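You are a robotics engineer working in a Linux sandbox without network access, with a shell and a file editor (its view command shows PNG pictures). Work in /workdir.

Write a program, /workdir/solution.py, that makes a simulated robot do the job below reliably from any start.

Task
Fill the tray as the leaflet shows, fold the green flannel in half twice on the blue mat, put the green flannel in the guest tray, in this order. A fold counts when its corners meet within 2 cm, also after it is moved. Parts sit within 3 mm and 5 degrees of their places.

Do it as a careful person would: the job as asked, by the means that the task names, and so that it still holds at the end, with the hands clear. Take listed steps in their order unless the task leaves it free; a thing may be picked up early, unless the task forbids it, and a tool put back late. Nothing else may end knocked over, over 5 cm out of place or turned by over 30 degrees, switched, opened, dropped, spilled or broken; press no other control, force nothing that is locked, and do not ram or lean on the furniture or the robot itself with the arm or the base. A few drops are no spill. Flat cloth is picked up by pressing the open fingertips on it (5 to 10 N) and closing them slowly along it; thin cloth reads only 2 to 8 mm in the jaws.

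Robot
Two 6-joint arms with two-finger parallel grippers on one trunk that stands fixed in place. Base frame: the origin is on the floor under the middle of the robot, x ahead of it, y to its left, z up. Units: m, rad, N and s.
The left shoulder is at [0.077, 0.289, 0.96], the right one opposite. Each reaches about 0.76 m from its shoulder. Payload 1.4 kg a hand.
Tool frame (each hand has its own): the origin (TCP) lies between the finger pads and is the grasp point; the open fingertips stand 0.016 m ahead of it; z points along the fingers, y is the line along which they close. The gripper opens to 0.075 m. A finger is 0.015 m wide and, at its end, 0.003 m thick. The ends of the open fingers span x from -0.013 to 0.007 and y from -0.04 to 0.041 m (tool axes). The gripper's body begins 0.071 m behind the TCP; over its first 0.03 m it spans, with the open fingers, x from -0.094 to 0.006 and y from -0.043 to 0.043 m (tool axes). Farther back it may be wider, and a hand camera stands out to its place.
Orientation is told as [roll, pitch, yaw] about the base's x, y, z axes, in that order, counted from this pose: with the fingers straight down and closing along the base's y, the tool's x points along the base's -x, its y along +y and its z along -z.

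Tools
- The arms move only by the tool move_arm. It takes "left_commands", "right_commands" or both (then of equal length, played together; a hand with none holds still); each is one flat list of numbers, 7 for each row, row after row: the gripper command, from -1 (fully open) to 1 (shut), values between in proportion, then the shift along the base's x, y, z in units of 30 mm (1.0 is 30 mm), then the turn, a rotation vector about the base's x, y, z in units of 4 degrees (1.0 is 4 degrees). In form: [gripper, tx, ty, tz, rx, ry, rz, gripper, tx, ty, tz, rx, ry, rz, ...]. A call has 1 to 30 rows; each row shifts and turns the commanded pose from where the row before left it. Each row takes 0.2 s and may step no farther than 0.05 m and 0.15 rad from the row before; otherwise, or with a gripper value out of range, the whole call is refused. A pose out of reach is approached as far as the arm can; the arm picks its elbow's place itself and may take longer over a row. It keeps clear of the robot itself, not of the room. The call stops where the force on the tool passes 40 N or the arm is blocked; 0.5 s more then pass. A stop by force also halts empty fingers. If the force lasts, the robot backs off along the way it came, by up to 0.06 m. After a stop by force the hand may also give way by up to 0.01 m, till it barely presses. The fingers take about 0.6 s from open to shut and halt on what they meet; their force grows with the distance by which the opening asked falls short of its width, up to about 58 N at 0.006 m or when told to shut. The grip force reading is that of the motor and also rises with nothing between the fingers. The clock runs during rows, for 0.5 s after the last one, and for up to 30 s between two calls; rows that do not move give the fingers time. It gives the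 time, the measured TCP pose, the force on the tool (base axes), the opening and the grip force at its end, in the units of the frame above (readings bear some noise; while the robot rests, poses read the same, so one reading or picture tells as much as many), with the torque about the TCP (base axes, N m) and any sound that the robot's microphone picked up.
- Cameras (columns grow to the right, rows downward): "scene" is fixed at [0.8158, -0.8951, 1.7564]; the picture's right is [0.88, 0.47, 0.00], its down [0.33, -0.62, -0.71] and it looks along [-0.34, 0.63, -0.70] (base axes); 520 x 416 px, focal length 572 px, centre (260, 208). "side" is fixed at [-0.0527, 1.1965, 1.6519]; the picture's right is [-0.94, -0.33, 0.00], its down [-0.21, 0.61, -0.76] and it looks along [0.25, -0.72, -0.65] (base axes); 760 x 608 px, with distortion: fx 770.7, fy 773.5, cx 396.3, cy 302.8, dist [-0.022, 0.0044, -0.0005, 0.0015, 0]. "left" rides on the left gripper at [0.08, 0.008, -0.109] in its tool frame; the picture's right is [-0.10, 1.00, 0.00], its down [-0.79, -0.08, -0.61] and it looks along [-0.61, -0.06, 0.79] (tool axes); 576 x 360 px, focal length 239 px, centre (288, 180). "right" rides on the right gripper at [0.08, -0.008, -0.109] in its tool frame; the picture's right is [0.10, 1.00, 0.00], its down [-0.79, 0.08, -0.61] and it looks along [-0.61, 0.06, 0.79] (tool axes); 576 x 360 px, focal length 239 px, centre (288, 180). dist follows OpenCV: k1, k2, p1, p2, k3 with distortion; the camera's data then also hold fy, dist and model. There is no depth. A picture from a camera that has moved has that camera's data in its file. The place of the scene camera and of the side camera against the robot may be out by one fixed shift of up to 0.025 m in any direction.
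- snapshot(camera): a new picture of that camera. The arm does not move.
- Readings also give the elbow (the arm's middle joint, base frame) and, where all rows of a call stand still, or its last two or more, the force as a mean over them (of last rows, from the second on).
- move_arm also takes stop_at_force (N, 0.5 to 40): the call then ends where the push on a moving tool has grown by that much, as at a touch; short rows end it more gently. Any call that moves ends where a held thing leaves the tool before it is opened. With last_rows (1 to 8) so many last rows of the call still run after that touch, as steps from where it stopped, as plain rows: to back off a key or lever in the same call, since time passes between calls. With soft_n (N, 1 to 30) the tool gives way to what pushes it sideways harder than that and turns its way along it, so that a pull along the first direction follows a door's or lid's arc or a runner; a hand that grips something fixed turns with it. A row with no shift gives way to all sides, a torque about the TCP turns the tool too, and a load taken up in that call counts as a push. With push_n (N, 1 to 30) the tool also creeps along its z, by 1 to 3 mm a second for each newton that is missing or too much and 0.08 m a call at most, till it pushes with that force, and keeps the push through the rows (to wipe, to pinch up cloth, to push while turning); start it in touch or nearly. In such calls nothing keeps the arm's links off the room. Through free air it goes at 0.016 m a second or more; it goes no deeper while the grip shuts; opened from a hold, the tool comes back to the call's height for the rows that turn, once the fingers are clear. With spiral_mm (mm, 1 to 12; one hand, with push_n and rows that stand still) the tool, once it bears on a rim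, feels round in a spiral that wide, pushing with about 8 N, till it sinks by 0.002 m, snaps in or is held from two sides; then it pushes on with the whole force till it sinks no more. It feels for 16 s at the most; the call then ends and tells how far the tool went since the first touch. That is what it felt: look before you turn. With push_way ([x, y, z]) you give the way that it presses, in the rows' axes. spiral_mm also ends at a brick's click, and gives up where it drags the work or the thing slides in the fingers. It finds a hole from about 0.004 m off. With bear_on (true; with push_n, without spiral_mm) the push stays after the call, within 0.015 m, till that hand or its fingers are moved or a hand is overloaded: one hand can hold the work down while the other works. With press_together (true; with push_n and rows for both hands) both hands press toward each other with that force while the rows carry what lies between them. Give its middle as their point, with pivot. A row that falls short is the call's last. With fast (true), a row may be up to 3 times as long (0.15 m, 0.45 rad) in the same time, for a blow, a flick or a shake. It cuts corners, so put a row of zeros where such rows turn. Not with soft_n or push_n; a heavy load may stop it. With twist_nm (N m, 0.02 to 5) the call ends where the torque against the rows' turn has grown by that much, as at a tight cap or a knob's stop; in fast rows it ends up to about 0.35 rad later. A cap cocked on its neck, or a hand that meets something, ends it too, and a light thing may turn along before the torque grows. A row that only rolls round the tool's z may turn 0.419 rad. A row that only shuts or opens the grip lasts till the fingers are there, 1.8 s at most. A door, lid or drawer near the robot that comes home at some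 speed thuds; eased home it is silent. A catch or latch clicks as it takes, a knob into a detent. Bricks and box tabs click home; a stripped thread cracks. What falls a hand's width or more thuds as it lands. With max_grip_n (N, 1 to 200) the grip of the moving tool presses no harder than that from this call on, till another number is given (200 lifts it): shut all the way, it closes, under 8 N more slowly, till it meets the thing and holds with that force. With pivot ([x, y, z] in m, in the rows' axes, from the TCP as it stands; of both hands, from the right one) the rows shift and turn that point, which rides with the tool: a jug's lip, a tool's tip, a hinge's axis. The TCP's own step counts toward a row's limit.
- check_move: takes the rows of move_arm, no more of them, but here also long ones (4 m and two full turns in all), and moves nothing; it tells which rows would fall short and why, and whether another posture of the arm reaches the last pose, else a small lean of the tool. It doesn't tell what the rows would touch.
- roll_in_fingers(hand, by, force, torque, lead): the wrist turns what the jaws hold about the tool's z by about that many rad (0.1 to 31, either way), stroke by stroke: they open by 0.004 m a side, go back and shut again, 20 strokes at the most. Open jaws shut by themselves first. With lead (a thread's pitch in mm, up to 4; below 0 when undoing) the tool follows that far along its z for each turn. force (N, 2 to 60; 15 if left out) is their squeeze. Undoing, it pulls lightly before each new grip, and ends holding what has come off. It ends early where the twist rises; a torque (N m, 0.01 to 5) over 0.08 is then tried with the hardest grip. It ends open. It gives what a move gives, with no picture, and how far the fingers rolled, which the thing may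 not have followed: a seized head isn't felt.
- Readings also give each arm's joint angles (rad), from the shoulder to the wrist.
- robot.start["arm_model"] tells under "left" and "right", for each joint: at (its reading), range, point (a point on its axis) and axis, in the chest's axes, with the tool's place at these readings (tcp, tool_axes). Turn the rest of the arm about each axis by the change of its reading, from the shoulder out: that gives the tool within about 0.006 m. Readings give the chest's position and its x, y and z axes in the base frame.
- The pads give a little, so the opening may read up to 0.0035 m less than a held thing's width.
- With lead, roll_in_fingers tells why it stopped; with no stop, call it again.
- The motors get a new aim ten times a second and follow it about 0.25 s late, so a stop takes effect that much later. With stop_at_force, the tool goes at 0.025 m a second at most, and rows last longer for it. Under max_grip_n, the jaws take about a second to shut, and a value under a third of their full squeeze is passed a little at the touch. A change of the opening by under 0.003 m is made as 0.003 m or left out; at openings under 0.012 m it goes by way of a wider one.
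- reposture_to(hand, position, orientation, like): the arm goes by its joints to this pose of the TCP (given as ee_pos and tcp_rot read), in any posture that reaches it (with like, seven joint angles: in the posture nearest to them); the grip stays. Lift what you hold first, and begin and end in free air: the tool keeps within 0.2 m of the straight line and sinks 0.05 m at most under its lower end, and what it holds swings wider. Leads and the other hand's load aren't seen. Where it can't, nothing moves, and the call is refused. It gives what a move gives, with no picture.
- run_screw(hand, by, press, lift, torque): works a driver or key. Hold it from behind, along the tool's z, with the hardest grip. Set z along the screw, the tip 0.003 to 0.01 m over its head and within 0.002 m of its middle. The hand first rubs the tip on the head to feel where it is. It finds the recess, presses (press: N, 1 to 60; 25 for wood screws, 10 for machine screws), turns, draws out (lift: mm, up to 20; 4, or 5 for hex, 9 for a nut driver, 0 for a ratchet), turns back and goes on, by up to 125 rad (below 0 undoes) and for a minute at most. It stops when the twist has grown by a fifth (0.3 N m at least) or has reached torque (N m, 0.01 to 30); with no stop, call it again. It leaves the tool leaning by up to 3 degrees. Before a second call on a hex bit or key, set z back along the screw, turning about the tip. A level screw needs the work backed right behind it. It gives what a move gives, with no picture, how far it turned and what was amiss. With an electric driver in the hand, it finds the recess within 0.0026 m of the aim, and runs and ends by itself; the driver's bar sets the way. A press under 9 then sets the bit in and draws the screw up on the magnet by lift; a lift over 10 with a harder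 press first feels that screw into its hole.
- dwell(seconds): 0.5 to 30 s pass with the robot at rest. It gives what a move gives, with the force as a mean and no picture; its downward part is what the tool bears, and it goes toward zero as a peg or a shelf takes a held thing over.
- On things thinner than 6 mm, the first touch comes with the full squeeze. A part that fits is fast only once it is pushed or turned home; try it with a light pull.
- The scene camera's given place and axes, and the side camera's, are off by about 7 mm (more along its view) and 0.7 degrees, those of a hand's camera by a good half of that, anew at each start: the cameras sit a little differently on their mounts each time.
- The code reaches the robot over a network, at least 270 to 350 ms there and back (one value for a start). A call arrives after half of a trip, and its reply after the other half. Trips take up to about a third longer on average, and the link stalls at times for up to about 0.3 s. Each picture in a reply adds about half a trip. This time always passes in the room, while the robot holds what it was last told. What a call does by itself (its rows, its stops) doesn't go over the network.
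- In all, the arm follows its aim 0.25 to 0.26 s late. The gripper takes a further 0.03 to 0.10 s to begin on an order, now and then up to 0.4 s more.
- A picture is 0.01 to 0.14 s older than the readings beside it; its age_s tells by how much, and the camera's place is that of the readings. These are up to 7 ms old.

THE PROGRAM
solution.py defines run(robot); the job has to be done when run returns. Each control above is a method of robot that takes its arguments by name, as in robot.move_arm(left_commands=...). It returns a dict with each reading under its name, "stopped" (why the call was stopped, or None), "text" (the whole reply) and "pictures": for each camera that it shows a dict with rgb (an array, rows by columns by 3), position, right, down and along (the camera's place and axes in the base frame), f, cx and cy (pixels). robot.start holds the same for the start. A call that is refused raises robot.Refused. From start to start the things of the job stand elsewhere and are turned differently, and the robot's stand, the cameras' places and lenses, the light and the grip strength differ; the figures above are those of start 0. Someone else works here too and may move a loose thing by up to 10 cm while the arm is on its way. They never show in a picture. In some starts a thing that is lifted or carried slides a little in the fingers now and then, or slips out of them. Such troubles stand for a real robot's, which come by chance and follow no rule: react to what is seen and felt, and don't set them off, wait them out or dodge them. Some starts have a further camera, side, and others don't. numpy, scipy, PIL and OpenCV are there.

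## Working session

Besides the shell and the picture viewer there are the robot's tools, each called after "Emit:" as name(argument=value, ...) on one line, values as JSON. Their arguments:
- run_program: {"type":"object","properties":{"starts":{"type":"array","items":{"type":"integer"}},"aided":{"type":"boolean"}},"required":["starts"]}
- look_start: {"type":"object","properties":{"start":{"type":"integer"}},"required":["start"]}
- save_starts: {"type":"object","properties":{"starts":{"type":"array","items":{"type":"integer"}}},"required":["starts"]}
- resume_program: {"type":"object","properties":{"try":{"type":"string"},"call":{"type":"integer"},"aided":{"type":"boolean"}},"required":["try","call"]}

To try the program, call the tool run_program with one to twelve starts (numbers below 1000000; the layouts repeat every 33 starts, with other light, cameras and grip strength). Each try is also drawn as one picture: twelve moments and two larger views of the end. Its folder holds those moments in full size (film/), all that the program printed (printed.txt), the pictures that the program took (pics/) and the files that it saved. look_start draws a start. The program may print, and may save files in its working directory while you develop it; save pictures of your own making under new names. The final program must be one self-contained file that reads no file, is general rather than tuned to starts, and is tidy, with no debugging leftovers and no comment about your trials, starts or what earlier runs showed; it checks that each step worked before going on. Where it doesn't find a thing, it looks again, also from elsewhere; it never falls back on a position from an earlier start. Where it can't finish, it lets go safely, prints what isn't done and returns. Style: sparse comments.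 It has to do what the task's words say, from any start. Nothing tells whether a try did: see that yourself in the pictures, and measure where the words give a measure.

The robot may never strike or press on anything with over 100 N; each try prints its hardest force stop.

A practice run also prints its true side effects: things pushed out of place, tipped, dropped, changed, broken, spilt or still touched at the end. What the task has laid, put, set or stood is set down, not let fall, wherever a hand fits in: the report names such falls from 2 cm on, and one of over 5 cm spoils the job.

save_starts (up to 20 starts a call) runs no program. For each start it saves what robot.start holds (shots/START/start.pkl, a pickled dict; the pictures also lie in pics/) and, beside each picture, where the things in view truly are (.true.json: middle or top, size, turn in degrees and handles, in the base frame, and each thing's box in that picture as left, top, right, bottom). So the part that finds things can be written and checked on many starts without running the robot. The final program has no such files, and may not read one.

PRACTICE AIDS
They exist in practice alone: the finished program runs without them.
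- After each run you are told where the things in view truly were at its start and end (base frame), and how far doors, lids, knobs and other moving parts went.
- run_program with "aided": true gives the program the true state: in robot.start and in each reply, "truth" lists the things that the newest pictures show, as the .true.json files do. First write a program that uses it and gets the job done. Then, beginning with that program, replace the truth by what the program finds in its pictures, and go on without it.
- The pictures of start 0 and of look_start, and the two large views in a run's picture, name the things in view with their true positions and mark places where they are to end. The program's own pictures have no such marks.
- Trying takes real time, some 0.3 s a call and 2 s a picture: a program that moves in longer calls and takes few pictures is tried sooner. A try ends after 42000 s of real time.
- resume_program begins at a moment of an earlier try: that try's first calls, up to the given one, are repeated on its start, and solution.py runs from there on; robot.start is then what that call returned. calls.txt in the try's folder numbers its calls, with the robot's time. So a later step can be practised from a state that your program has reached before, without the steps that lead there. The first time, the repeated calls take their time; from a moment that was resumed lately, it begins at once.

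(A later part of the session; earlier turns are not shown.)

View /workdir/v/a.png

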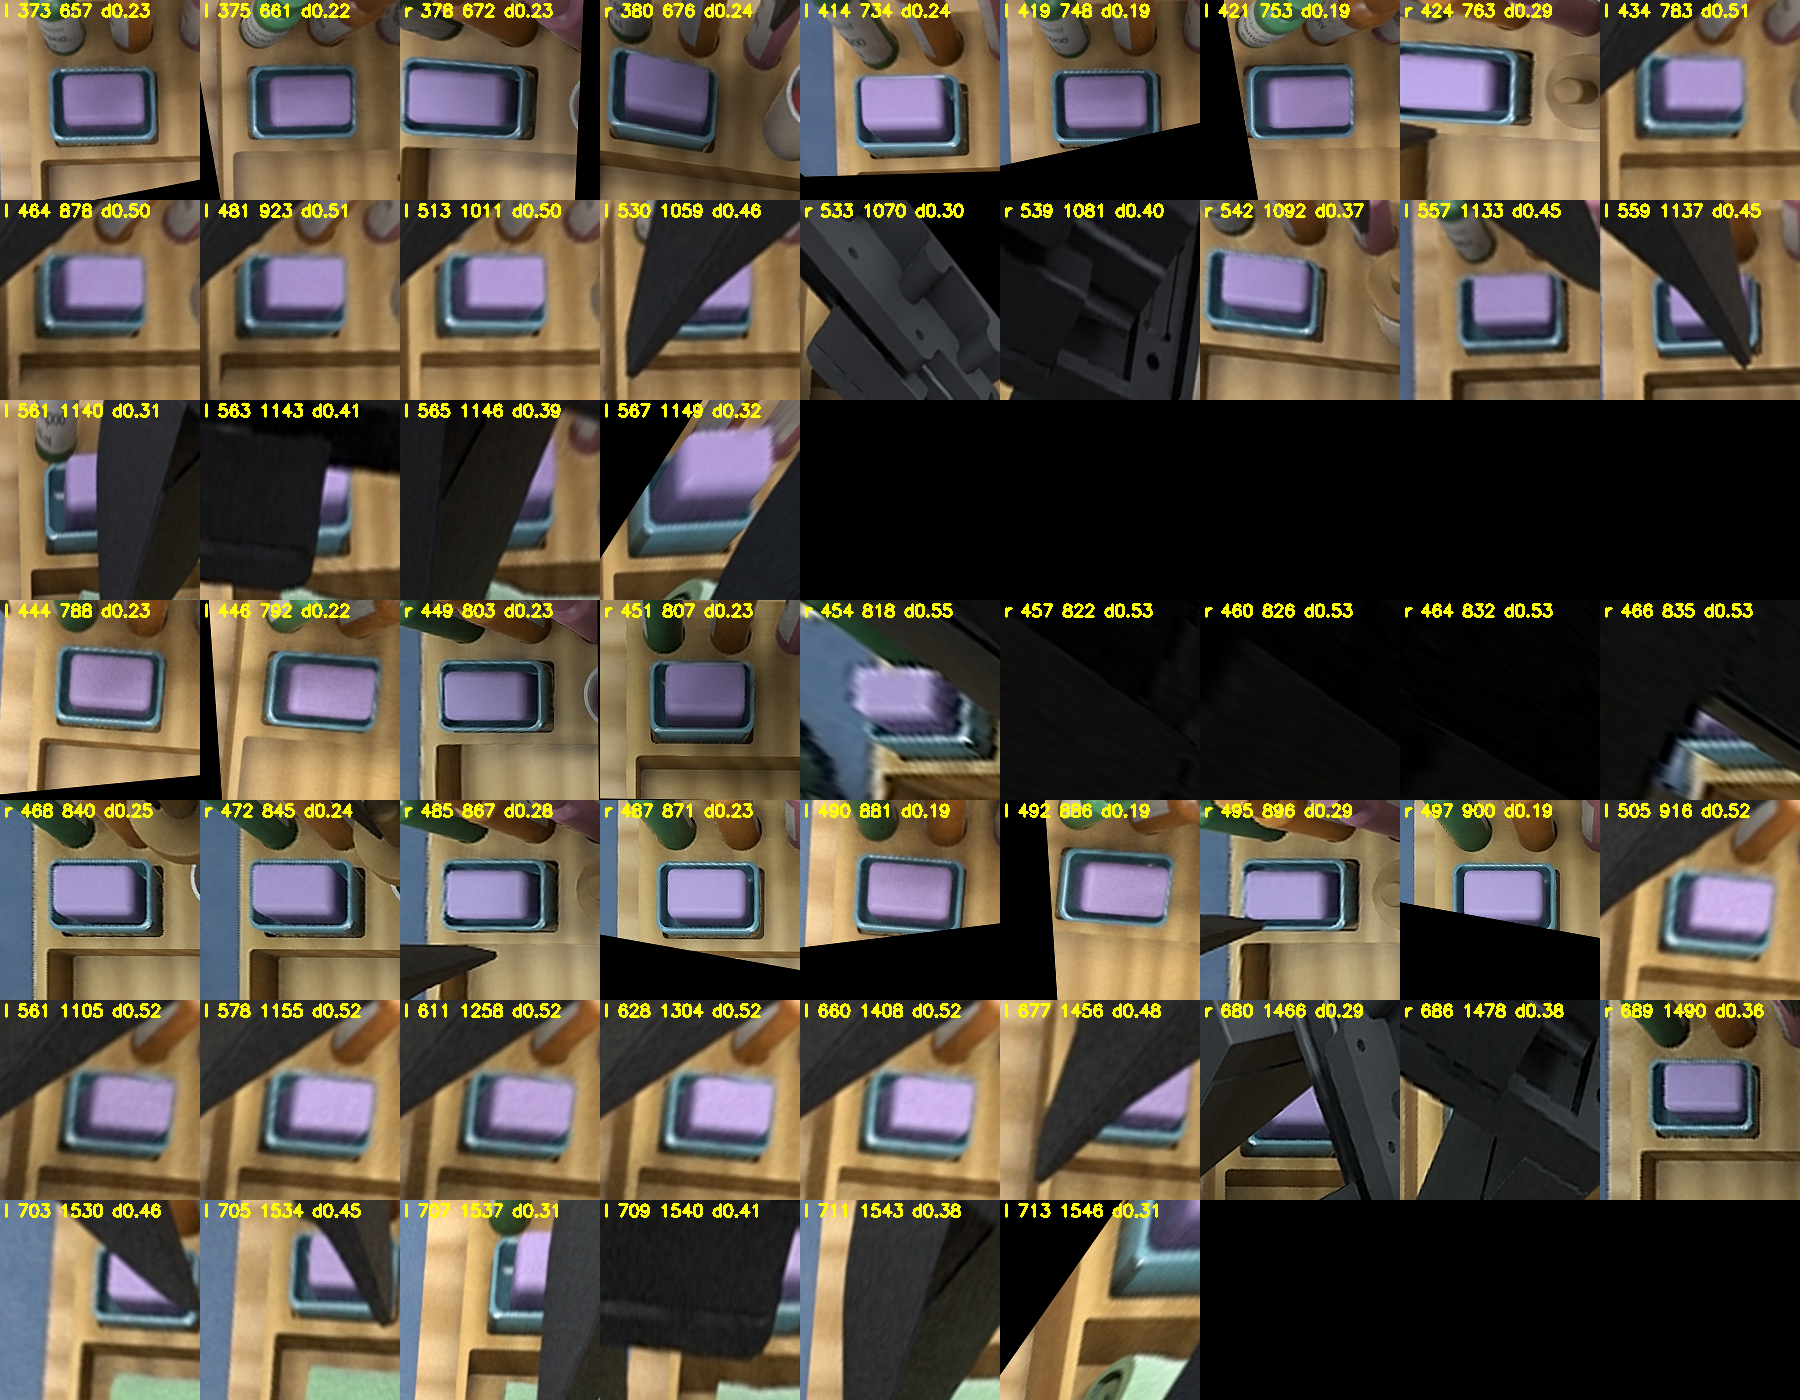

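```bash
cd /workdir; ls; ls src tools runs | head -150; wc -l src/*.py
```

```text
__pycache__
fin.sh
final_v12.py
final_v13_test.py
mk.sh
net
pics
runs
shots
solution.py
src
src_v1
src_v10
src_v11
src_v12
src_v13
src_v2
src_v3
src_v4
src_v5
src_v6
src_v7
src_v8
src_v9
start0
tools
twin
v
runs:
003_start0
004_start0
004_start10
004_start2
005_start15
006_start10
007_start0
008_start0
009_start0
009_start3
010_start0
010_start3
010_start31
011_start0
011_start1
011_start10
011_start18
011_start23
011_start27
011_start3
011_start31
011_start5
012_start10
013_start10
014_start12
014_start4
015_start10
016_start10
017_start10
018_start10
019_start0
019_start1
019_start11
019_start15
019_start18
019_start3
019_start31
019_start5
020_start0
020_start1
020_start10
021_start1
021_start10
021_start2
022_start0
022_start1
022_start10
022_start11
022_start15
022_start18
022_start2
022_start27
022_start31
022_start4
022_start5
022_start8
023_start0
023_start10
023_start16
023_start18
023_start2
023_start4
023_start6
023_start9
024_start0
024_start10
024_start15
024_start18
024_start2
024_start31
024_start4
024_start5
025_start0
025_start1
025_start11
025_start12
025_start15
025_start18
025_start23
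025_start27
025_start31
025_start5
026_start0
026_start12
027_start0
027_start15
027_start5
028_start0
028_start15
028_start5
029_start1
029_start13
029_start2
029_start20
029_start24
029_start27
029_start3
029_start31
029_start38
029_start4
029_start7
029_start9
030_start1
030_start20
030_start24
030_start27
030_start3
030_start31
030_start38
030_start5
031_start1
031_start13
031_start16
031_start3
031_start31
031_start5
031_start7
031_start9
032_start31
033_start31
034_start31
035_start31
036_start31
037_start31
038_start31
039_start0
039_start10
039_start11
039_start15
039_start18
039_start2
039_start27
039_start31
039_start4
039_start5
039_start6
039_start9
040_start0
040_start2
040_start4
040_start5
041_start0
041_start10
041_start11
041_start15
041_start2
041_start20
041_start27
041_start31
   127 src/cam.py
   667 src/cloth.py
    58 src/dev.py
    13 src/e1.py
   415 src/fill.py
    70 src/judge.py
   246 src/kin.py
    54 src/main.py
   148 src/outline.py
    38 src/p1.py
    32 src/p2.py
   354 src/parts.py
   190 src/plan.py
    25 src/q0.py
     5 src/q1.py
    20 src/q2.py
    13 src/q3.py
   382 src/rig.py
    29 src/setup.py
   368 src/weights.py
   278 src/world.py
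    16 src/x1.py
    40 src/x2.py
   180 src/x3.py
    18 src/x3b.py
    42 src/x4.py
    25 src/x5.py
    21 src/x6.py
    24 src/x7.py
    45 src/x_base.py
    62 src/y0.py
    43 src/y1.py
    23 src/y2.py
    34 src/y3.py
    35 src/z0.py
    42 src/z1.py
   154 src/z10.py
    49 src/z11.py
    61 src/z12.py
    43 src/z13.py
    20 src/z2.py
    25 src/z3.py
    40 src/z4.py
    45 src/z5.py
   147 src/z6.py
    24 src/z7.py
    61 src/z8.py
    65 src/z9.py
  4916 total
```

```bash
cd /workdir; cat src/cloth.py
```

```text
# ---------------------------------------------------------------- handling the flannel

ACROSS = np.pi / 2
AHEAD, LEFT = np.array([1.0, 0.0]), np.array([0.0, 1.0])
TRAIL_WAY = towards(0.9)
LEAST_LEAN = {'left': 0.0, 'right': 0.35}
SLIDE = 0.007
# What the shut jaws read at the least on a ridge of two layers, and of three.
TWO_LAYERS, THREE_LAYERS = 0.0071, 0.0098
# The packet, trailed by a point off its middle, lands turned by this much.
SKEW = -0.14
MEET = 0.02


def off_the_plate(pose):
    """The pose, tipped about its fingertips till its camera keeps clear of the robot's base plate."""
    for tilt in np.arange(0, 0.31, 0.02):
        tipped = tip_pose(tip_of(pose), ry(tilt) @ pose[1])
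        if robot_distance(carry(tipped, [0.085, 0, -0.117])) > 0.047:
            break
    return tipped


def sides_of(quad):
    return norm(np.roll(quad, -1, 0) - quad)


class Flannel:
    def __init__(self, rig):
        self.rig = rig
        self.left, self.right = rig.arms['left'], rig.arms['right']
        self.mat_corner = rig.world.mat[:2] - MAT_HALF
        self.station = self.choose_station()
        self.folds = 0
        self.loose = None
        self.tried = []
        self.tuck = np.zeros(2)
        self.chances = {'mat': 0.0, 'bay': 0.0}

    def choose_station(self):
        """Where the near right corner is to lie: well on the mat, yet within the right arm's reach."""
        for share in np.linspace(1, 0, 11):
            roomy = np.maximum(self.mat_corner + [0.06, 0.052], [0.295, 0.15])
            tight = np.maximum(self.mat_corner + [0.02, 0.012], [0.295, 0.1])
            spot = tight + share * (roomy - tight)
            if self.pinch_pose(self.right, spot + 0.03, ACROSS, most=0.62):
                break
        return spot

    def floor(self, xy):
        return float(floor_at(xy, self.rig.world.tray))

    def level(self, xy, heading):
        """Whether a pinch there stays on the table or on the floor of the bay."""
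        spots = xy + np.array(list(itertools.product((-0.01, 0.01), np.linspace(-0.032, 0.032, 9)))) @ rz(heading)[:2, :2].T
        floors = floor_at(spots, self.rig.world.tray)
        return floors.min() == floors.max() < TABLE + TRAY_HIGH and spots[:, 0].min() > self.mat_corner[0] - 0.02

    def pinch_pose(self, arm, xy, heading, top=0.005, most=0.77, roll=0.0, width=0.06):
        if not self.level(xy, heading):
            return None
        tip = at(xy - SLIDE * towards(heading) * (arm is self.right), self.floor(xy) + top)
        pose = arm.leaning(off_the_plate(tip_pose(tip, rz(heading) @ rx(-roll) @ DOWN)), heading, most, 0.06, LEAST_LEAN[arm.hand])
        if not pose or not arm.reaches(shifted(pose, 0.03 * UP), 0.02) or robot_distance(carry(pose, [0.085, 0, -0.117])) < 0.045:
            return None
        alone = arm is self.right and not self.holds(self.left)
        return pose if self.rig.clearance(arm, [arm.joints_for(shifted(pose, 0.006 * UP))], width, floor=0, alone=alone) > 0.003 else None

    def pinch_along(self, arm, xy, way, top=0.005, stray=1.5):
        """A pose that closes as nearly along that way as the arm can, or None."""
        for off in sorted(np.linspace(-stray, stray, 17), key=abs):
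            for heading in sorted(wrap(bearing(way) + off + np.array([ACROSS, -ACROSS])), key=lambda h: abs(wrap(h - 1.0))):
                pose = self.pinch_pose(arm, xy, heading, top)
                if pose:
                    return pose
        return None

    def hold(self, arm, tip, heading, toward=None):
        for back in np.arange(0, 1, 0.05) * np.sign(heading - facing(arm.hand, tip)):
            pose = arm.leaning(off_the_plate(tip_pose(tip, tool_rot(heading - back, 0))), toward, least=LEAST_LEAN[arm.hand])
            if pose:
                return pose
        raise Trouble(f'the {arm.hand} arm cannot hold the flannel there')

    def rolled(self, arm, tip, heading, roll):
        """A pose that tilts the pinched ridge about its own length."""
        for lean in np.arange(LEAST_LEAN[arm.hand], 1.2, 0.025):
            pose = tip_pose(tip, rz(heading) @ rx(-roll) @ ry(-lean) @ DOWN)
            if arm.reaches(pose, 0.04):
                return pose
        raise Trouble(f'the {arm.hand} arm cannot hold the flannel there')

    def has_room(self, arm, poses, opening=None, margin=0.002):
        return self.rig.clearance(arm, list(map(arm.joints_for, poses)), opening, TABLE - 0.008 - margin, alone=True) > margin

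    def glide(self, paths, pace, **options):
        for arm, poses in paths.items():
            if not self.has_room(arm, poses):
                raise Trouble(f'the {arm.hand} hand has no room')
        return self.rig.follow({arm.hand: poses for arm, poses in paths.items()}, pace, **options)

    def back_off(self, paths, pace):
        """Draw the open fingers out along these paths, a little higher or less far where room is short, then rise."""
        def roomy(arm, pose):
            return next((p for p in (shifted(pose, z * UP) for z in np.arange(0, 0.017, 0.004)) if self.has_room(arm, [p])), None)

        paths = {arm: [roomy(arm, pose) for pose in poses] + [None] for arm, poses in paths.items()}
        count = min([pose is None for pose in poses].index(True) for poses in paths.values())
        if count:
            self.glide({arm: poses[:count] for arm, poses in paths.items()}, pace)
        self.rise(*paths)

    @staticmethod
    def holds(arm):
        return arm.grip > 0.99 and 0.0007 < arm.opening < 0.035

    def check_hold(self, *arms):
        if not all(map(self.holds, arms)):
            raise Trouble('the flannel is not in the fingers')

    def hover(self, arm, pose, width):
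        if pose is None:
            raise Trouble(f'the {arm.hand} hand cannot pinch the flannel where it lies')
        if arm is self.right:
            self.make_way()
        if not self.rig.travel(arm, arm.leaning(shifted(pose, 0.07 * UP)) or pose, opening=width):
            raise Trouble(f'the {arm.hand} hand was stopped on its way')

    def pinch(self, poses, force=7.0, shift=np.zeros(3)):
        """From hovering, press the open fingertips on the cloth and close them slowly."""
        rig = self.rig
        if not rig.follow({arm.hand: [shifted(pose, 0.03 * UP), shifted(pose, 0.014 * UP)] for arm, pose in poses.items()}, 0.02):
            raise Trouble('the fingers were stopped above the flannel')
        presses = {arm: 0.7 * at(pose[0] - arm.pose[0], 0) - (0.003 + force * arm.give(pose)) * UP for arm, pose in poses.items()}
        rig.follow({arm.hand: [shifted(pose, presses[arm])] for arm, pose in poses.items()}, 0.01, rest=1)
        if not self.jaws(poses, 0, 10, shift):
            self.jaws(poses, 0, 1)
        rig.follow({arm.hand: [shifted(pose, shift + 0.012 * UP)] for arm, pose in poses.items()}, 0.02)
        self.check_hold(*poses)

    def take(self, arm, pose, width=0.058, **options):
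        self.hover(arm, pose, width)
        self.pinch({arm: pose}, **options)

    def jaws(self, arms, width, rows, shift=np.zeros(3)):
        return self.rig.send({arm.hand: [shifted(arm.aim, shift * (k + 1) / rows) for k in range(rows)] for arm in arms},
                             {arm.hand: 1 - 2 * np.linspace(arm.opening, width, rows + 1)[1:].clip(0, JAW) / JAW for arm in arms})

    def move(self, tips, headings=None, pace=0.03, toward=None, **options):
        """Take the fingertips through these points, leaning as little as they may; headings are those at the end."""
        chains = {arm: np.array([tip_of(arm.aimed())] + list(points)) for arm, points in tips.items()}
        counts = np.maximum(1, np.ceil(np.max([norm(np.diff(c, axis=0)) for c in chains.values()], 0) / 0.03)).astype(int)
        paths = {}
        for arm, points in chains.items():
            R = arm.aimed()[1]
            upright = turn(cross(R[:, 2], -UP) * np.arccos(min(-R[2, 2], 1)) / max(norm(R[:2, 2]), 1e-9)) @ R
            first = bearing(-upright[:, 0])
            steps = [a + (b - a) * (k + 1) / n for a, b, n in zip(points, points[1:], counts) for k in range(n)]
            turns = np.linspace(first, (headings or {}).get(arm, first), len(steps) + 1)[1:]
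            off = turn_vec(R @ self.hold(arm, points[0], first, toward)[1].T)
            paths[arm] = []
            for k, (tip, heading) in enumerate(zip(steps, turns)):
                pose = self.hold(arm, tip, heading, toward)
                eased = tip_pose(tip, turn(off * max(0, 1 - (k + 1) / 4)) @ pose[1])
                paths[arm].append(eased if arm.reaches(eased, 0.01) else pose)
        return self.glide(paths, pace, **options)

    def carry(self, tips, *arguments, **options):
        arrived = self.move(tips, *arguments, **options)
        self.check_hold(*tips)
        if not arrived:
            raise Trouble('the hands were stopped with the flannel')

    def let_go(self, *arms, width=0.05):
        self.jaws(arms, width, 4)
        self.rise(*arms)

    def rise(self, *arms):
        self.rig.follow({arm.hand: [arm.leaning(shifted(arm.aimed(), 0.07 * UP), margin=0.0) or arm.aimed()] for arm in arms}, 0.025)

    def overlook(self, y, ahead=0.0, heading=ACROSS):
        for more in np.arange(0, 0.2, 0.04):
            with contextlib.suppress(Trouble):
                pose = self.hold(self.left, [max(self.mat_corner[0] + 0.08 + ahead, 0.3), y + more, TABLE + 0.26], heading)
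                if self.rig.clearance(self.left, [self.left.joints_for(pose)], JAW) > 0.015:
                    return self.rig.travel(self.left, pose, opening=JAW)
        return False

    def make_way(self):
        """Take the empty left hand out of the right one's part of the mat."""
        if not self.holds(self.left) and tip_of(self.left.aimed())[1] < self.station[1] + 0.24:
            self.overlook(self.station[1] + 0.3)

    def survey(self, height=0.005, rows=(0.25, 0.11), more=False):
        """The flannel's outline; with more, it is looked at from further places if part of it is out of sight."""
        def from_above(*place):
            self.overlook(*place)
            return self.rig.look(self.left)

        views = [from_above(self.station[1] + y) for y in rows] + [from_above(self.station[1] + rows[-1], -0.04, 0.0)]
        outline = Outline(self.rig.world, views, height)
        for y, ahead in ((0.0, 0.06), (0.4, 0.06), (-0.15, 0.0)):
            if more and (not outline.found or outline.hidden.mean() > 0.03):
                views.append(from_above(self.mat_corner[1] + y, ahead))
                outline = Outline(self.rig.world, views, height)
        if not outline.found:
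            raise Trouble('the flannel is not to be seen')
        return outline

    def both(self, path, span, headings=None, origin=None, **options):
        """Carry both hands side by side; the path gives how far ahead of the station and how high."""
        x, y = self.station + [0, 0.03] if origin is None else origin
        self.carry({arm: [[x + ahead, y + aside, TABLE + z] for ahead, z in path]
                    for arm, aside in ((self.right, 0), (self.left, span))}, headings, **options)

    # ---- spreading

    def pick(self, corners, top_layer=False, most=JAW):
        """Pinch the first of these places that the left hand gets hold of; of too many layers, the top one."""
        left, misses = self.left, 0
        for corner in corners:
            rim = self.pinch_along(left, corner.tip + (0.022 if corner.square else 0.016) * corner.inward, corner.inward)
            inner = self.pinch_along(left, corner.tip + 0.052 * corner.inward, corner.inward, 0.002 + 0.006 * 2 ** self.folds, 0.8)
            tries = [(rim, most if inner else JAW, {}), (inner, JAW, dict(force=5.0, shift=0.012 * UP)), (rim, JAW, dict(force=9.0))]
            for pose, widest, options in tries[top_layer:] if inner or not top_layer else []:
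                if pose is None:
                    continue
                self.hover(left, pose, 0.058)
                with contextlib.suppress(Trouble):
                    self.pinch({left: pose}, **options)
                note('picked top' if pose is inner else 'picked', self, corner.tip - self.station, corner.square)
                if self.holds(left) and left.opening < widest:
                    return
                misses += not self.holds(left)
                self.let_go(left, width=0.058)
            if misses > 3:
                break
        raise Trouble('the left hand gets no hold of the flannel')

    def lay_tail(self, start):
        """Let the flannel hang from the left hand, set its lowest part down there and draw it out."""
        left = self.left
        tip = tip_of(left.aimed())
        way = towards(np.arccos(min((self.rig.world.mat[0] + 0.155 - start[0]) / 0.39, TRAIL_WAY[0])))
        path = [at(start + along * way, TABLE + z) for along, z in ((0.0, 0.43), (0.01, 0.385), (0.36, 0.06), (0.39, 0.025))]
        self.carry({left: [tip + 0.08 * UP, at((tip + path[0]) / 2, TABLE + 0.38), path[0]]}, {left: bearing(way) - ACROSS}, pace=0.04, rest=2)
        self.folds, self.loose = 0, None
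        self.carry({left: path[1:]})

    def see_tail(self):
        """The places to pinch at the end of what the left hand has drawn out, the outermost first."""
        views, grips = [], []
        for along in (0.05, 0.15):
            with contextlib.suppress(Trouble):
                views.append(self.rig.inspect(self.right, at(self.station + along * TRAIL_WAY, TABLE), 0.28))
            outline = Outline(self.rig.world, views, near=self.station)
            if outline.found:
                end = Corner(outline, (outline.points @ TRAIL_WAY).argmin())
                grips = [c for c in outline.grips(lambda spot: -spot @ TRAIL_WAY) if (c.tip - end.tip) @ TRAIL_WAY < 0.025] or [end]
                if end.seen:
                    break
        if not grips:
            raise Trouble('the flannel is not to be seen')
        return grips

    def take_tail(self, outline):
        """Trail the flannel by one end after another, till the right hand can take a single corner at the other end."""
        left, right = self.left, self.right

        def merit(spot):
            if self.loose is not None:
                return -2 * norm(spot - self.loose)
            return norm(spot - outline.centre) - 0.1 * sum(norm(spot - other) < 0.05 for other in self.tried[-3:])

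        grips = outline.grips(merit)
        self.tried += [c.tip for c in grips[:1]]
        for attempt in range(5):
            self.pick(grips, self.folds > 0, TWO_LAYERS if attempt % 2 else THREE_LAYERS)
            start = self.station
            for _ in range(3):
                self.lay_tail(start)
                grips = self.see_tail()
                tail = grips[0]
                long = norm(tip_of(left.pose)[:2] - tail.tip) > 0.33 - 0.01 * attempt
                pose = tail.seen and self.pinch_along(right, tail.tip + 0.022 * tail.inward, tail.inward)
                note('kite', self, norm(tip_of(left.pose)[:2] - tail.tip), tail.tip - self.station, tail.square, bool(pose))
< truncated lines 289-397 >
...own."""
        corners = [Outline(self.rig.world, [self.rig.look(arm)], near=spot).corner_near(spot, AHEAD + side * LEFT, within)
                   for arm, spot, side in zip((self.right, self.left), spots, (1, -1))]
        note('laid', self, [c and c.tip for c in corners])
        if None in corners or abs(norm(corners[0].tip - corners[1].tip) - SHEET) > 0.015:
            return None
        return np.array([c.tip for c in corners])

    def fold_once(self, corners):
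        """Lift the near edge, lay the far half down first, and bring the held corners back onto the others."""
        self.take_near_corners(corners)
        arms, span = (self.right, self.left), SHEET - 0.028
        origin = np.array([max(self.mat_corner[0] + 0.035, 0.316), self.station[1] + 0.025])
        self.both([(0.08, 0.12)], span, dict.fromkeys(arms, ACROSS), origin)
        nearest, skewed = max(self.mat_corner[0] + 0.005, 0.31), 0
        while True:
            self.lay(span, 0.285, origin)
            for path in ([(0.17, 0.11), (0.1, 0.095)], [(0.135, 0.1)]):
                self.both(path, span, None, origin, pace=0.025)
                below = self.laid_corners(origin + [[0.015, -0.015], [0.015, span + 0.014]], 0.07)
                if below is not None:
                    break
            if below is None or abs(below[0, 0] - below[1, 0]) > 0.05:
                skewed += 1
            elif below[0, 0] < nearest:
                origin = origin + (nearest - below[0, 0] + 0.012) * AHEAD
                skewed += 0.4
            else:
                break
            if skewed >= 2:
                raise Trouble('the lower half does not lie flat')
        along = unit(below[1] - below[0])
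        ahead = -left_of(along)
        deeper = 0.4 * np.clip(below[:, 0] - origin[0] - 0.012, -0.02, 0.025)
        spots = below + np.outer([0.023, 0.038] + deeper, ahead) + np.outer([0.001, -0.012], along)
        sags = np.zeros((2, 3))

        def paths(*path):
            return {arm: [self.rolled(arm, at(spot + more * ahead, TABLE + z) - sag, bearing(along), 0.55) for more, z in path]
                    for arm, spot, sag in zip(arms, spots, sags)}

        self.glide(paths((0.02, 0.055), (0.012, 0.04)), 0.015)
        sags = np.array([tip_of(arm.pose) - tip_of(arm.aimed()) for arm in arms]).clip(-0.008, 0.008)
        self.glide(paths((0, 0.02)), 0.015)
        self.check_hold(*arms)
        note('down', self, [tip_of(arm.pose) - at(spot, TABLE) for arm, spot in zip(arms, spots)], sags)
        self.folds, self.loose = 1, below[1]
        self.jaws(arms, 0.022, 4)
        self.back_off(paths((-0.022, 0.025), (-0.035, 0.028), (-0.04, 0.046)), 0.015)

    def fold_again(self, quad):
        """Turn the strip's left end over onto its right end."""
        left, rig = self.left, self.rig
        ahead = unit(quad[1] - quad[0] + quad[2] - quad[3])
        along = unit(quad[0] - quad[3])
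        heading = bearing(left_of(along))
        spot, scoop = quad[3] + 0.07 * unit(quad[2] - quad[3]) + 0.026 * along, at(0.032 * along, 0)
        for again in (True, False):
            self.take(left, self.pinch_pose(left, spot, heading, roll=0.2, width=0.072), 0.072, shift=scoop)
            note('end taken', self)
            if left.opening > TWO_LAYERS - 0.0004 or not again:
                break
            self.jaws([left], 0.072, 6, -scoop)
            self.rise(left)

        def poses(origin, path, eased=0.0):
            return [self.rolled(left, at(origin + y * along, TABLE + z), heading, eased - roll) for y, z, roll in path]

        self.glide({left: poses(spot, ((0.032, 0.025, 0), (0.042, 0.065, 0.2), (0.08, 0.1, 0.5)))}, 0.02)
        self.check_hold(left)
        view = rig.inspect(self.right, at(quad[0] + 0.03 * ahead, TABLE), 0.25)
        rig.park(self.right)
        corner = self.follow_corner(view, quad[0], -along, ahead)
        draws = layer_corners([view], corner, unit(ahead - along), TABLE, 1)
        self.tuck = 0.85 * np.median((draws[:, -1] - draws[:, 0])[:, :2] @ ahead) * ahead
        note('still corner', self, corner, corner - quad[0], self.tuck)
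        end = corner + (0.063 + min(norm(self.tuck) / 2, 0.01)) * left_of(along) - 0.036 * along
        for eased in np.arange(0, 0.41, 0.08):
            down = poses(end, ((-0.107, 0.115, 0.8), (-0.052, 0.095, 1.0), (-0.012, 0.06, 1.05), (0, 0.036, 1.05)), eased)
            away = poses(end, ((0.028, 0.036, 0.95), (0.045, 0.04 + 0.015 * eased, 0.9), (0.062, 0.045 + 0.03 * eased, 0.85), (0.07, 0.11, 0.5)), eased)
            if self.has_room(left, down + away, 0.035, 0.007):
                break
        self.glide({left: down}, 0.018)
        self.check_hold(left)
        note('down2', self, tip_of(left.pose) - at(end, TABLE), eased)
        self.folds, self.loose = 2, corner
        self.jaws([left], 0.035, 4)
        self.back_off({left: away}, 0.012)

    def follow_corner(self, view, corner, along, ahead):
        """Where the two edges that met near this corner meet now."""
        outline = Outline(self.rig.world, [view], 0.008, near=corner)
        points = outline.points - corner if outline.found else np.zeros((0, 2))
        u, v = points @ along, points @ ahead
        ends, sides = u[(u < 0.04) & (v > 0.015) & (v < 0.06)], v[(v < 0.03) & (u > 0.03) & (u < 0.08)]
        if min(len(ends), len(sides)) < 10:
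            raise Trouble('the strip has shifted')
        return corner + np.median(ends) * along + np.median(sides) * ahead

    def lay_out(self, afresh):
        """The two near corners of the flannel once it lies open; with afresh, it is spread even if it seems to."""
        outline, handed = self.survey(0.005 + 0.005 * self.folds, more=True), False
        while self.rig.time_left > 0:
            ends = None if afresh or self.folds else outline.near_edge()
            note('SURVEY', self, ends and [c.tip - self.station for c in ends], outline.area / SHEET ** 2)
            if ends and self.corner_pinch(self.right, ends[0]):
                return ends
            if ends and not handed:
                self.hand_over(ends[0])
                outline, handed = self.survey(more=True), True
            else:
                outline, afresh, handed = self.spread(outline), False, False
                if self.loose is None and not outline.near_edge():
                    outline = self.survey(more=True)
        raise Trouble('the flannel does not come to lie open')

    def fold_twice(self, afresh):
        self.chances = {'mat': 0.0, 'bay': 0.0}
        self.fold_once(self.lay_out(afresh))
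        self.rig.park(self.right)
        quad = self.survey(0.008).quad()
        note('strip', self, quad - self.station)
        if np.abs(sides_of(quad) - SHEET * np.array([0.5, 1, 0.5, 1])).max() > 0.035:
            raise Trouble('the first fold is askew')
        self.fold_again(quad)
        return self.find_packet(quad[0] + 0.08)

    # ---- moving the folded flannel

    def in_bay(self, xy):
        return self.floor(xy) > TABLE

    def find_packet(self, centre):
        """Its corners, counterclockwise from the one where the flannel's four corners lie."""
        outline = self.survey(self.floor(centre) - TABLE + 0.014, (centre[1] - self.station[1] - 0.05,))
        quad = np.roll(outline.quad(), self.in_bay(centre), 0)
        self.loose = quad[0]
        if np.abs(sides_of(quad) - SHEET / 2 - 0.005).max() > 0.04:
            raise Trouble('the flannel is not folded square')
        return quad

    def move_packet(self, quad, to_bay):
        """Lift the packet by the edge beside its loose corners, and trail it onto the mat or into the bay."""
        left, tray = self.left, self.rig.world.tray
        if to_bay:
            centre, yaw = carry(flat_pose(tray), at(BAY + [0.002, -0.005], 0))[:2], tray[2] - ACROSS - SKEW
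        else:
            centre, yaw = np.maximum(self.station + [0.1, 0.12], [0.4, 0]), -SKEW
        ahead = unit(quad[1] - quad[0] + quad[2] - quad[3])
        rim, heading = quad[0] + 0.045 * unit(quad[3] - quad[0]), bearing(left_of(ahead))
        for spare, roll in ((0.0115, 0.2), (0.008, 0.15), (0.005, 0.1)):
            width = JAW - 0.0115 + spare
            spot = rim + (width / 2 - spare) * ahead
            pose = self.pinch_pose(left, spot, heading, 0.011, roll=roll, width=width)
            if pose:
                break
        self.take(left, pose, width, force=8.0, shift=at((width / 2 - 0.0075) * ahead, 0))
        note('packet taken', self, spare)
        lift = [at(spot + x * ahead, self.floor(spot) + z) for x, z in ((0.03, 0.045), (0.06, 0.12), (0.08, 0.19))]
        path = ((0.094, 0.19), (0.094, 0.135), (0.051, 0.115), (0.001, 0.065), (-0.014, 0.04), (-0.024, 0.052))
        points = carry((at(centre, self.floor(centre)), rz(yaw)), [(x, -0.033, z) for x, z in path])
        self.tuck, self.chances['bay'] = np.zeros(2), 0.0
        self.carry({left: lift}, pace=0.02)
        if to_bay != self.in_bay(spot):
            clear_of_parts = [min(lift[-1][0], points[0, 0]), max(lift[-1][1], points[0, 1]), TABLE + 0.2]
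            self.carry({left: [clear_of_parts]}, {left: min(heading, yaw + ACROSS)}, pace=0.025)
        self.carry({left: points[:1]}, {left: yaw + ACROSS}, pace=0.025, rest=2)
        note('over bay', self)
        self.loose = centre + 0.11 * towards(yaw - 0.75 * np.pi)
        self.carry({left: points[1:]}, pace=0.015)
        self.let_go(left, width=0.06)
        self.rig.world.tray_may_move(0.001)
        return self.find_packet(centre)

    # ---- checking

    def peek(self, arm, target, heading, tilt):
        """A close look from that side, as slanting as the arm allows up to that tilt; None if there is none."""
        for slant, distance in itertools.product(np.arange(tilt, max(tilt - 0.5, 0) - 0.01, -0.15), (0.17, 0.2, 0.24)):
            ray = at(np.sin(slant) * towards(heading), -np.cos(slant))
            for lean, swerve in itertools.product(np.arange(0, 1.1, 0.1), (0, 0.5, -0.5, 1.0, -1.0)):
                z = tool_rot(facing(arm.hand, target) + swerve, lean)[:, 2]
                if not 0.15 < np.arccos(z @ ray) < 0.9:
                    continue
                x = -unit(ray - (ray @ z) * z)
                R = np.column_stack([x, cross(z, x), z])
                pose = target - distance * ray - R @ [0.08, 0.008 * SIDE[arm.hand], -0.109], R
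                if arm.reaches(pose, 0.05) and tip_of(pose)[2] > TABLE + 0.065 and self.rig.clearance(arm, [arm.joints_for(pose)], JAW) > 0.022:
                    with contextlib.suppress(Trouble):
                        if self.rig.travel(arm, pose, JAW):
                            return self.rig.look(arm)
        return None

    def judge(self, quad):
        """The widest gap between the loose corners and the chance that they meet, from close looks from above and both sides."""
        inward, floor = unit(quad[2] - quad[0]), self.floor(quad.mean(0))
        angles, views = [(0, 0.15), (0.7, 0.9), (0, 0.9), (-0.7, 0.9)], []
        for arm in (self.left, self.right) if floor > TABLE else (self.right, self.left):
            if arm is self.right:
                self.make_way()
            views += filter(None, [self.peek(arm, at(quad[0], floor + 0.012), bearing(inward) + off, tilt) for off, tilt in angles])
            if arm is self.right:
                self.rig.park(arm)
            if len(views) > 2:
                break
        if len(views) < 2:
            raise Trouble('the corners cannot be seen')
        draws = layer_corners(views[-4:], quad[0], inward, floor, 2)
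        # Where a wave has drawn a lower corner out of sight, the stack is too thin there, or a side too short.
        (bottom, second, third, _), short = draws.mean(0), SHEET / 2 - sides_of(quad).min()
        stacked = norm(second - bottom) > 0.003 and norm(third - bottom) > 0.0105 and bottom[2] < floor + 0.0053
        plain, full = stacked and (short < 0.0025 or floor == TABLE), short < 0.006
        # The second layer's corner may be hidden too; it was in sight before the second fold.
        spots = np.concatenate([draws[..., :2], draws[:, :1, :2] + self.tuck], 1)
        gaps = norm(spots[:, :, None] - spots[:, None]).max((1, 2))
        note('judged', self, quad, views, spots, '%s d%.1f z%.1f s%.0f' % ('plain' if plain and full else 'DOUBT', norm(second - bottom) * 1e3, (bottom[2] - floor) * 1e3, sides_of(quad).min() * 1e3))
        return np.median(gaps), (gaps < MEET).mean() * min(1.0 if plain else 0.8, 1.0 if full else 0.5)

    def fits_bay(self, quad):
        return np.abs(carry(invert(flat_pose(self.rig.world.tray)), np.c_[quad, np.zeros(4)])[:, :2] - BAY).max() < BAY_HALF + 0.008

    def neaten(self, quad):
        """Lift and lay the packet again while its corners nearly meet; gives it, and whether they were seen to meet."""
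        in_bay = self.in_bay(quad.mean(0))
        for limit in (0.021, -1) if in_bay else (0.035, 0.023, 0.022, -1):
            widest, chance = self.judge(quad)
            if in_bay:
                chance = self.chances['bay'] = chance * self.fits_bay(quad)
            else:
                before = self.chances['mat']
                chance = self.chances['mat'] = max(chance, before + 0.7 * chance * (1 - before))
            # The less time there is to fold it anew, the less sure it has to be.
            met = chance >= (0.9 if in_bay else 0.8) * (1 - np.exp(-max(self.rig.time_left - 500, 0) / 1200))
            if met or widest > limit:
                return quad, met
            quad = self.move_packet(quad, in_bay)

    def stow(self, quad):
        """Get the corners to meet on the mat, then in the bay; if they will not, the packet is left on the mat."""
        if not self.in_bay(quad.mean(0)):
            quad, met = self.neaten(quad)
            if not met:
                return False
            with contextlib.suppress(Trouble):
                self.rig.find_tray()
            self.rig.park(self.right)
            quad = self.move_packet(quad, True)
        quad, met = self.neaten(quad)
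        if not met:
            self.chances['mat'] = 0.0
            self.move_packet(quad, False)
        return met

    def fold_and_stow(self):
        troubles = 0
        while self.rig.time_left > 0 and troubles < 25:
            try:
                if troubles == 1 and self.folds == 2:
                    quad = self.find_packet(self.survey(0.014, more=True).centre)
                else:
                    quad, troubles = self.fold_twice(troubles % 3 == 2), 0
                if self.stow(quad):
                    return True
                troubles = 0
            except Exception as trouble:
                print(f'Flannel: {trouble}; trying again.')
                note('TROUBLE', self, trouble)
                troubles += 1
                with contextlib.suppress(Trouble):
                    self.recover()
        return False
```

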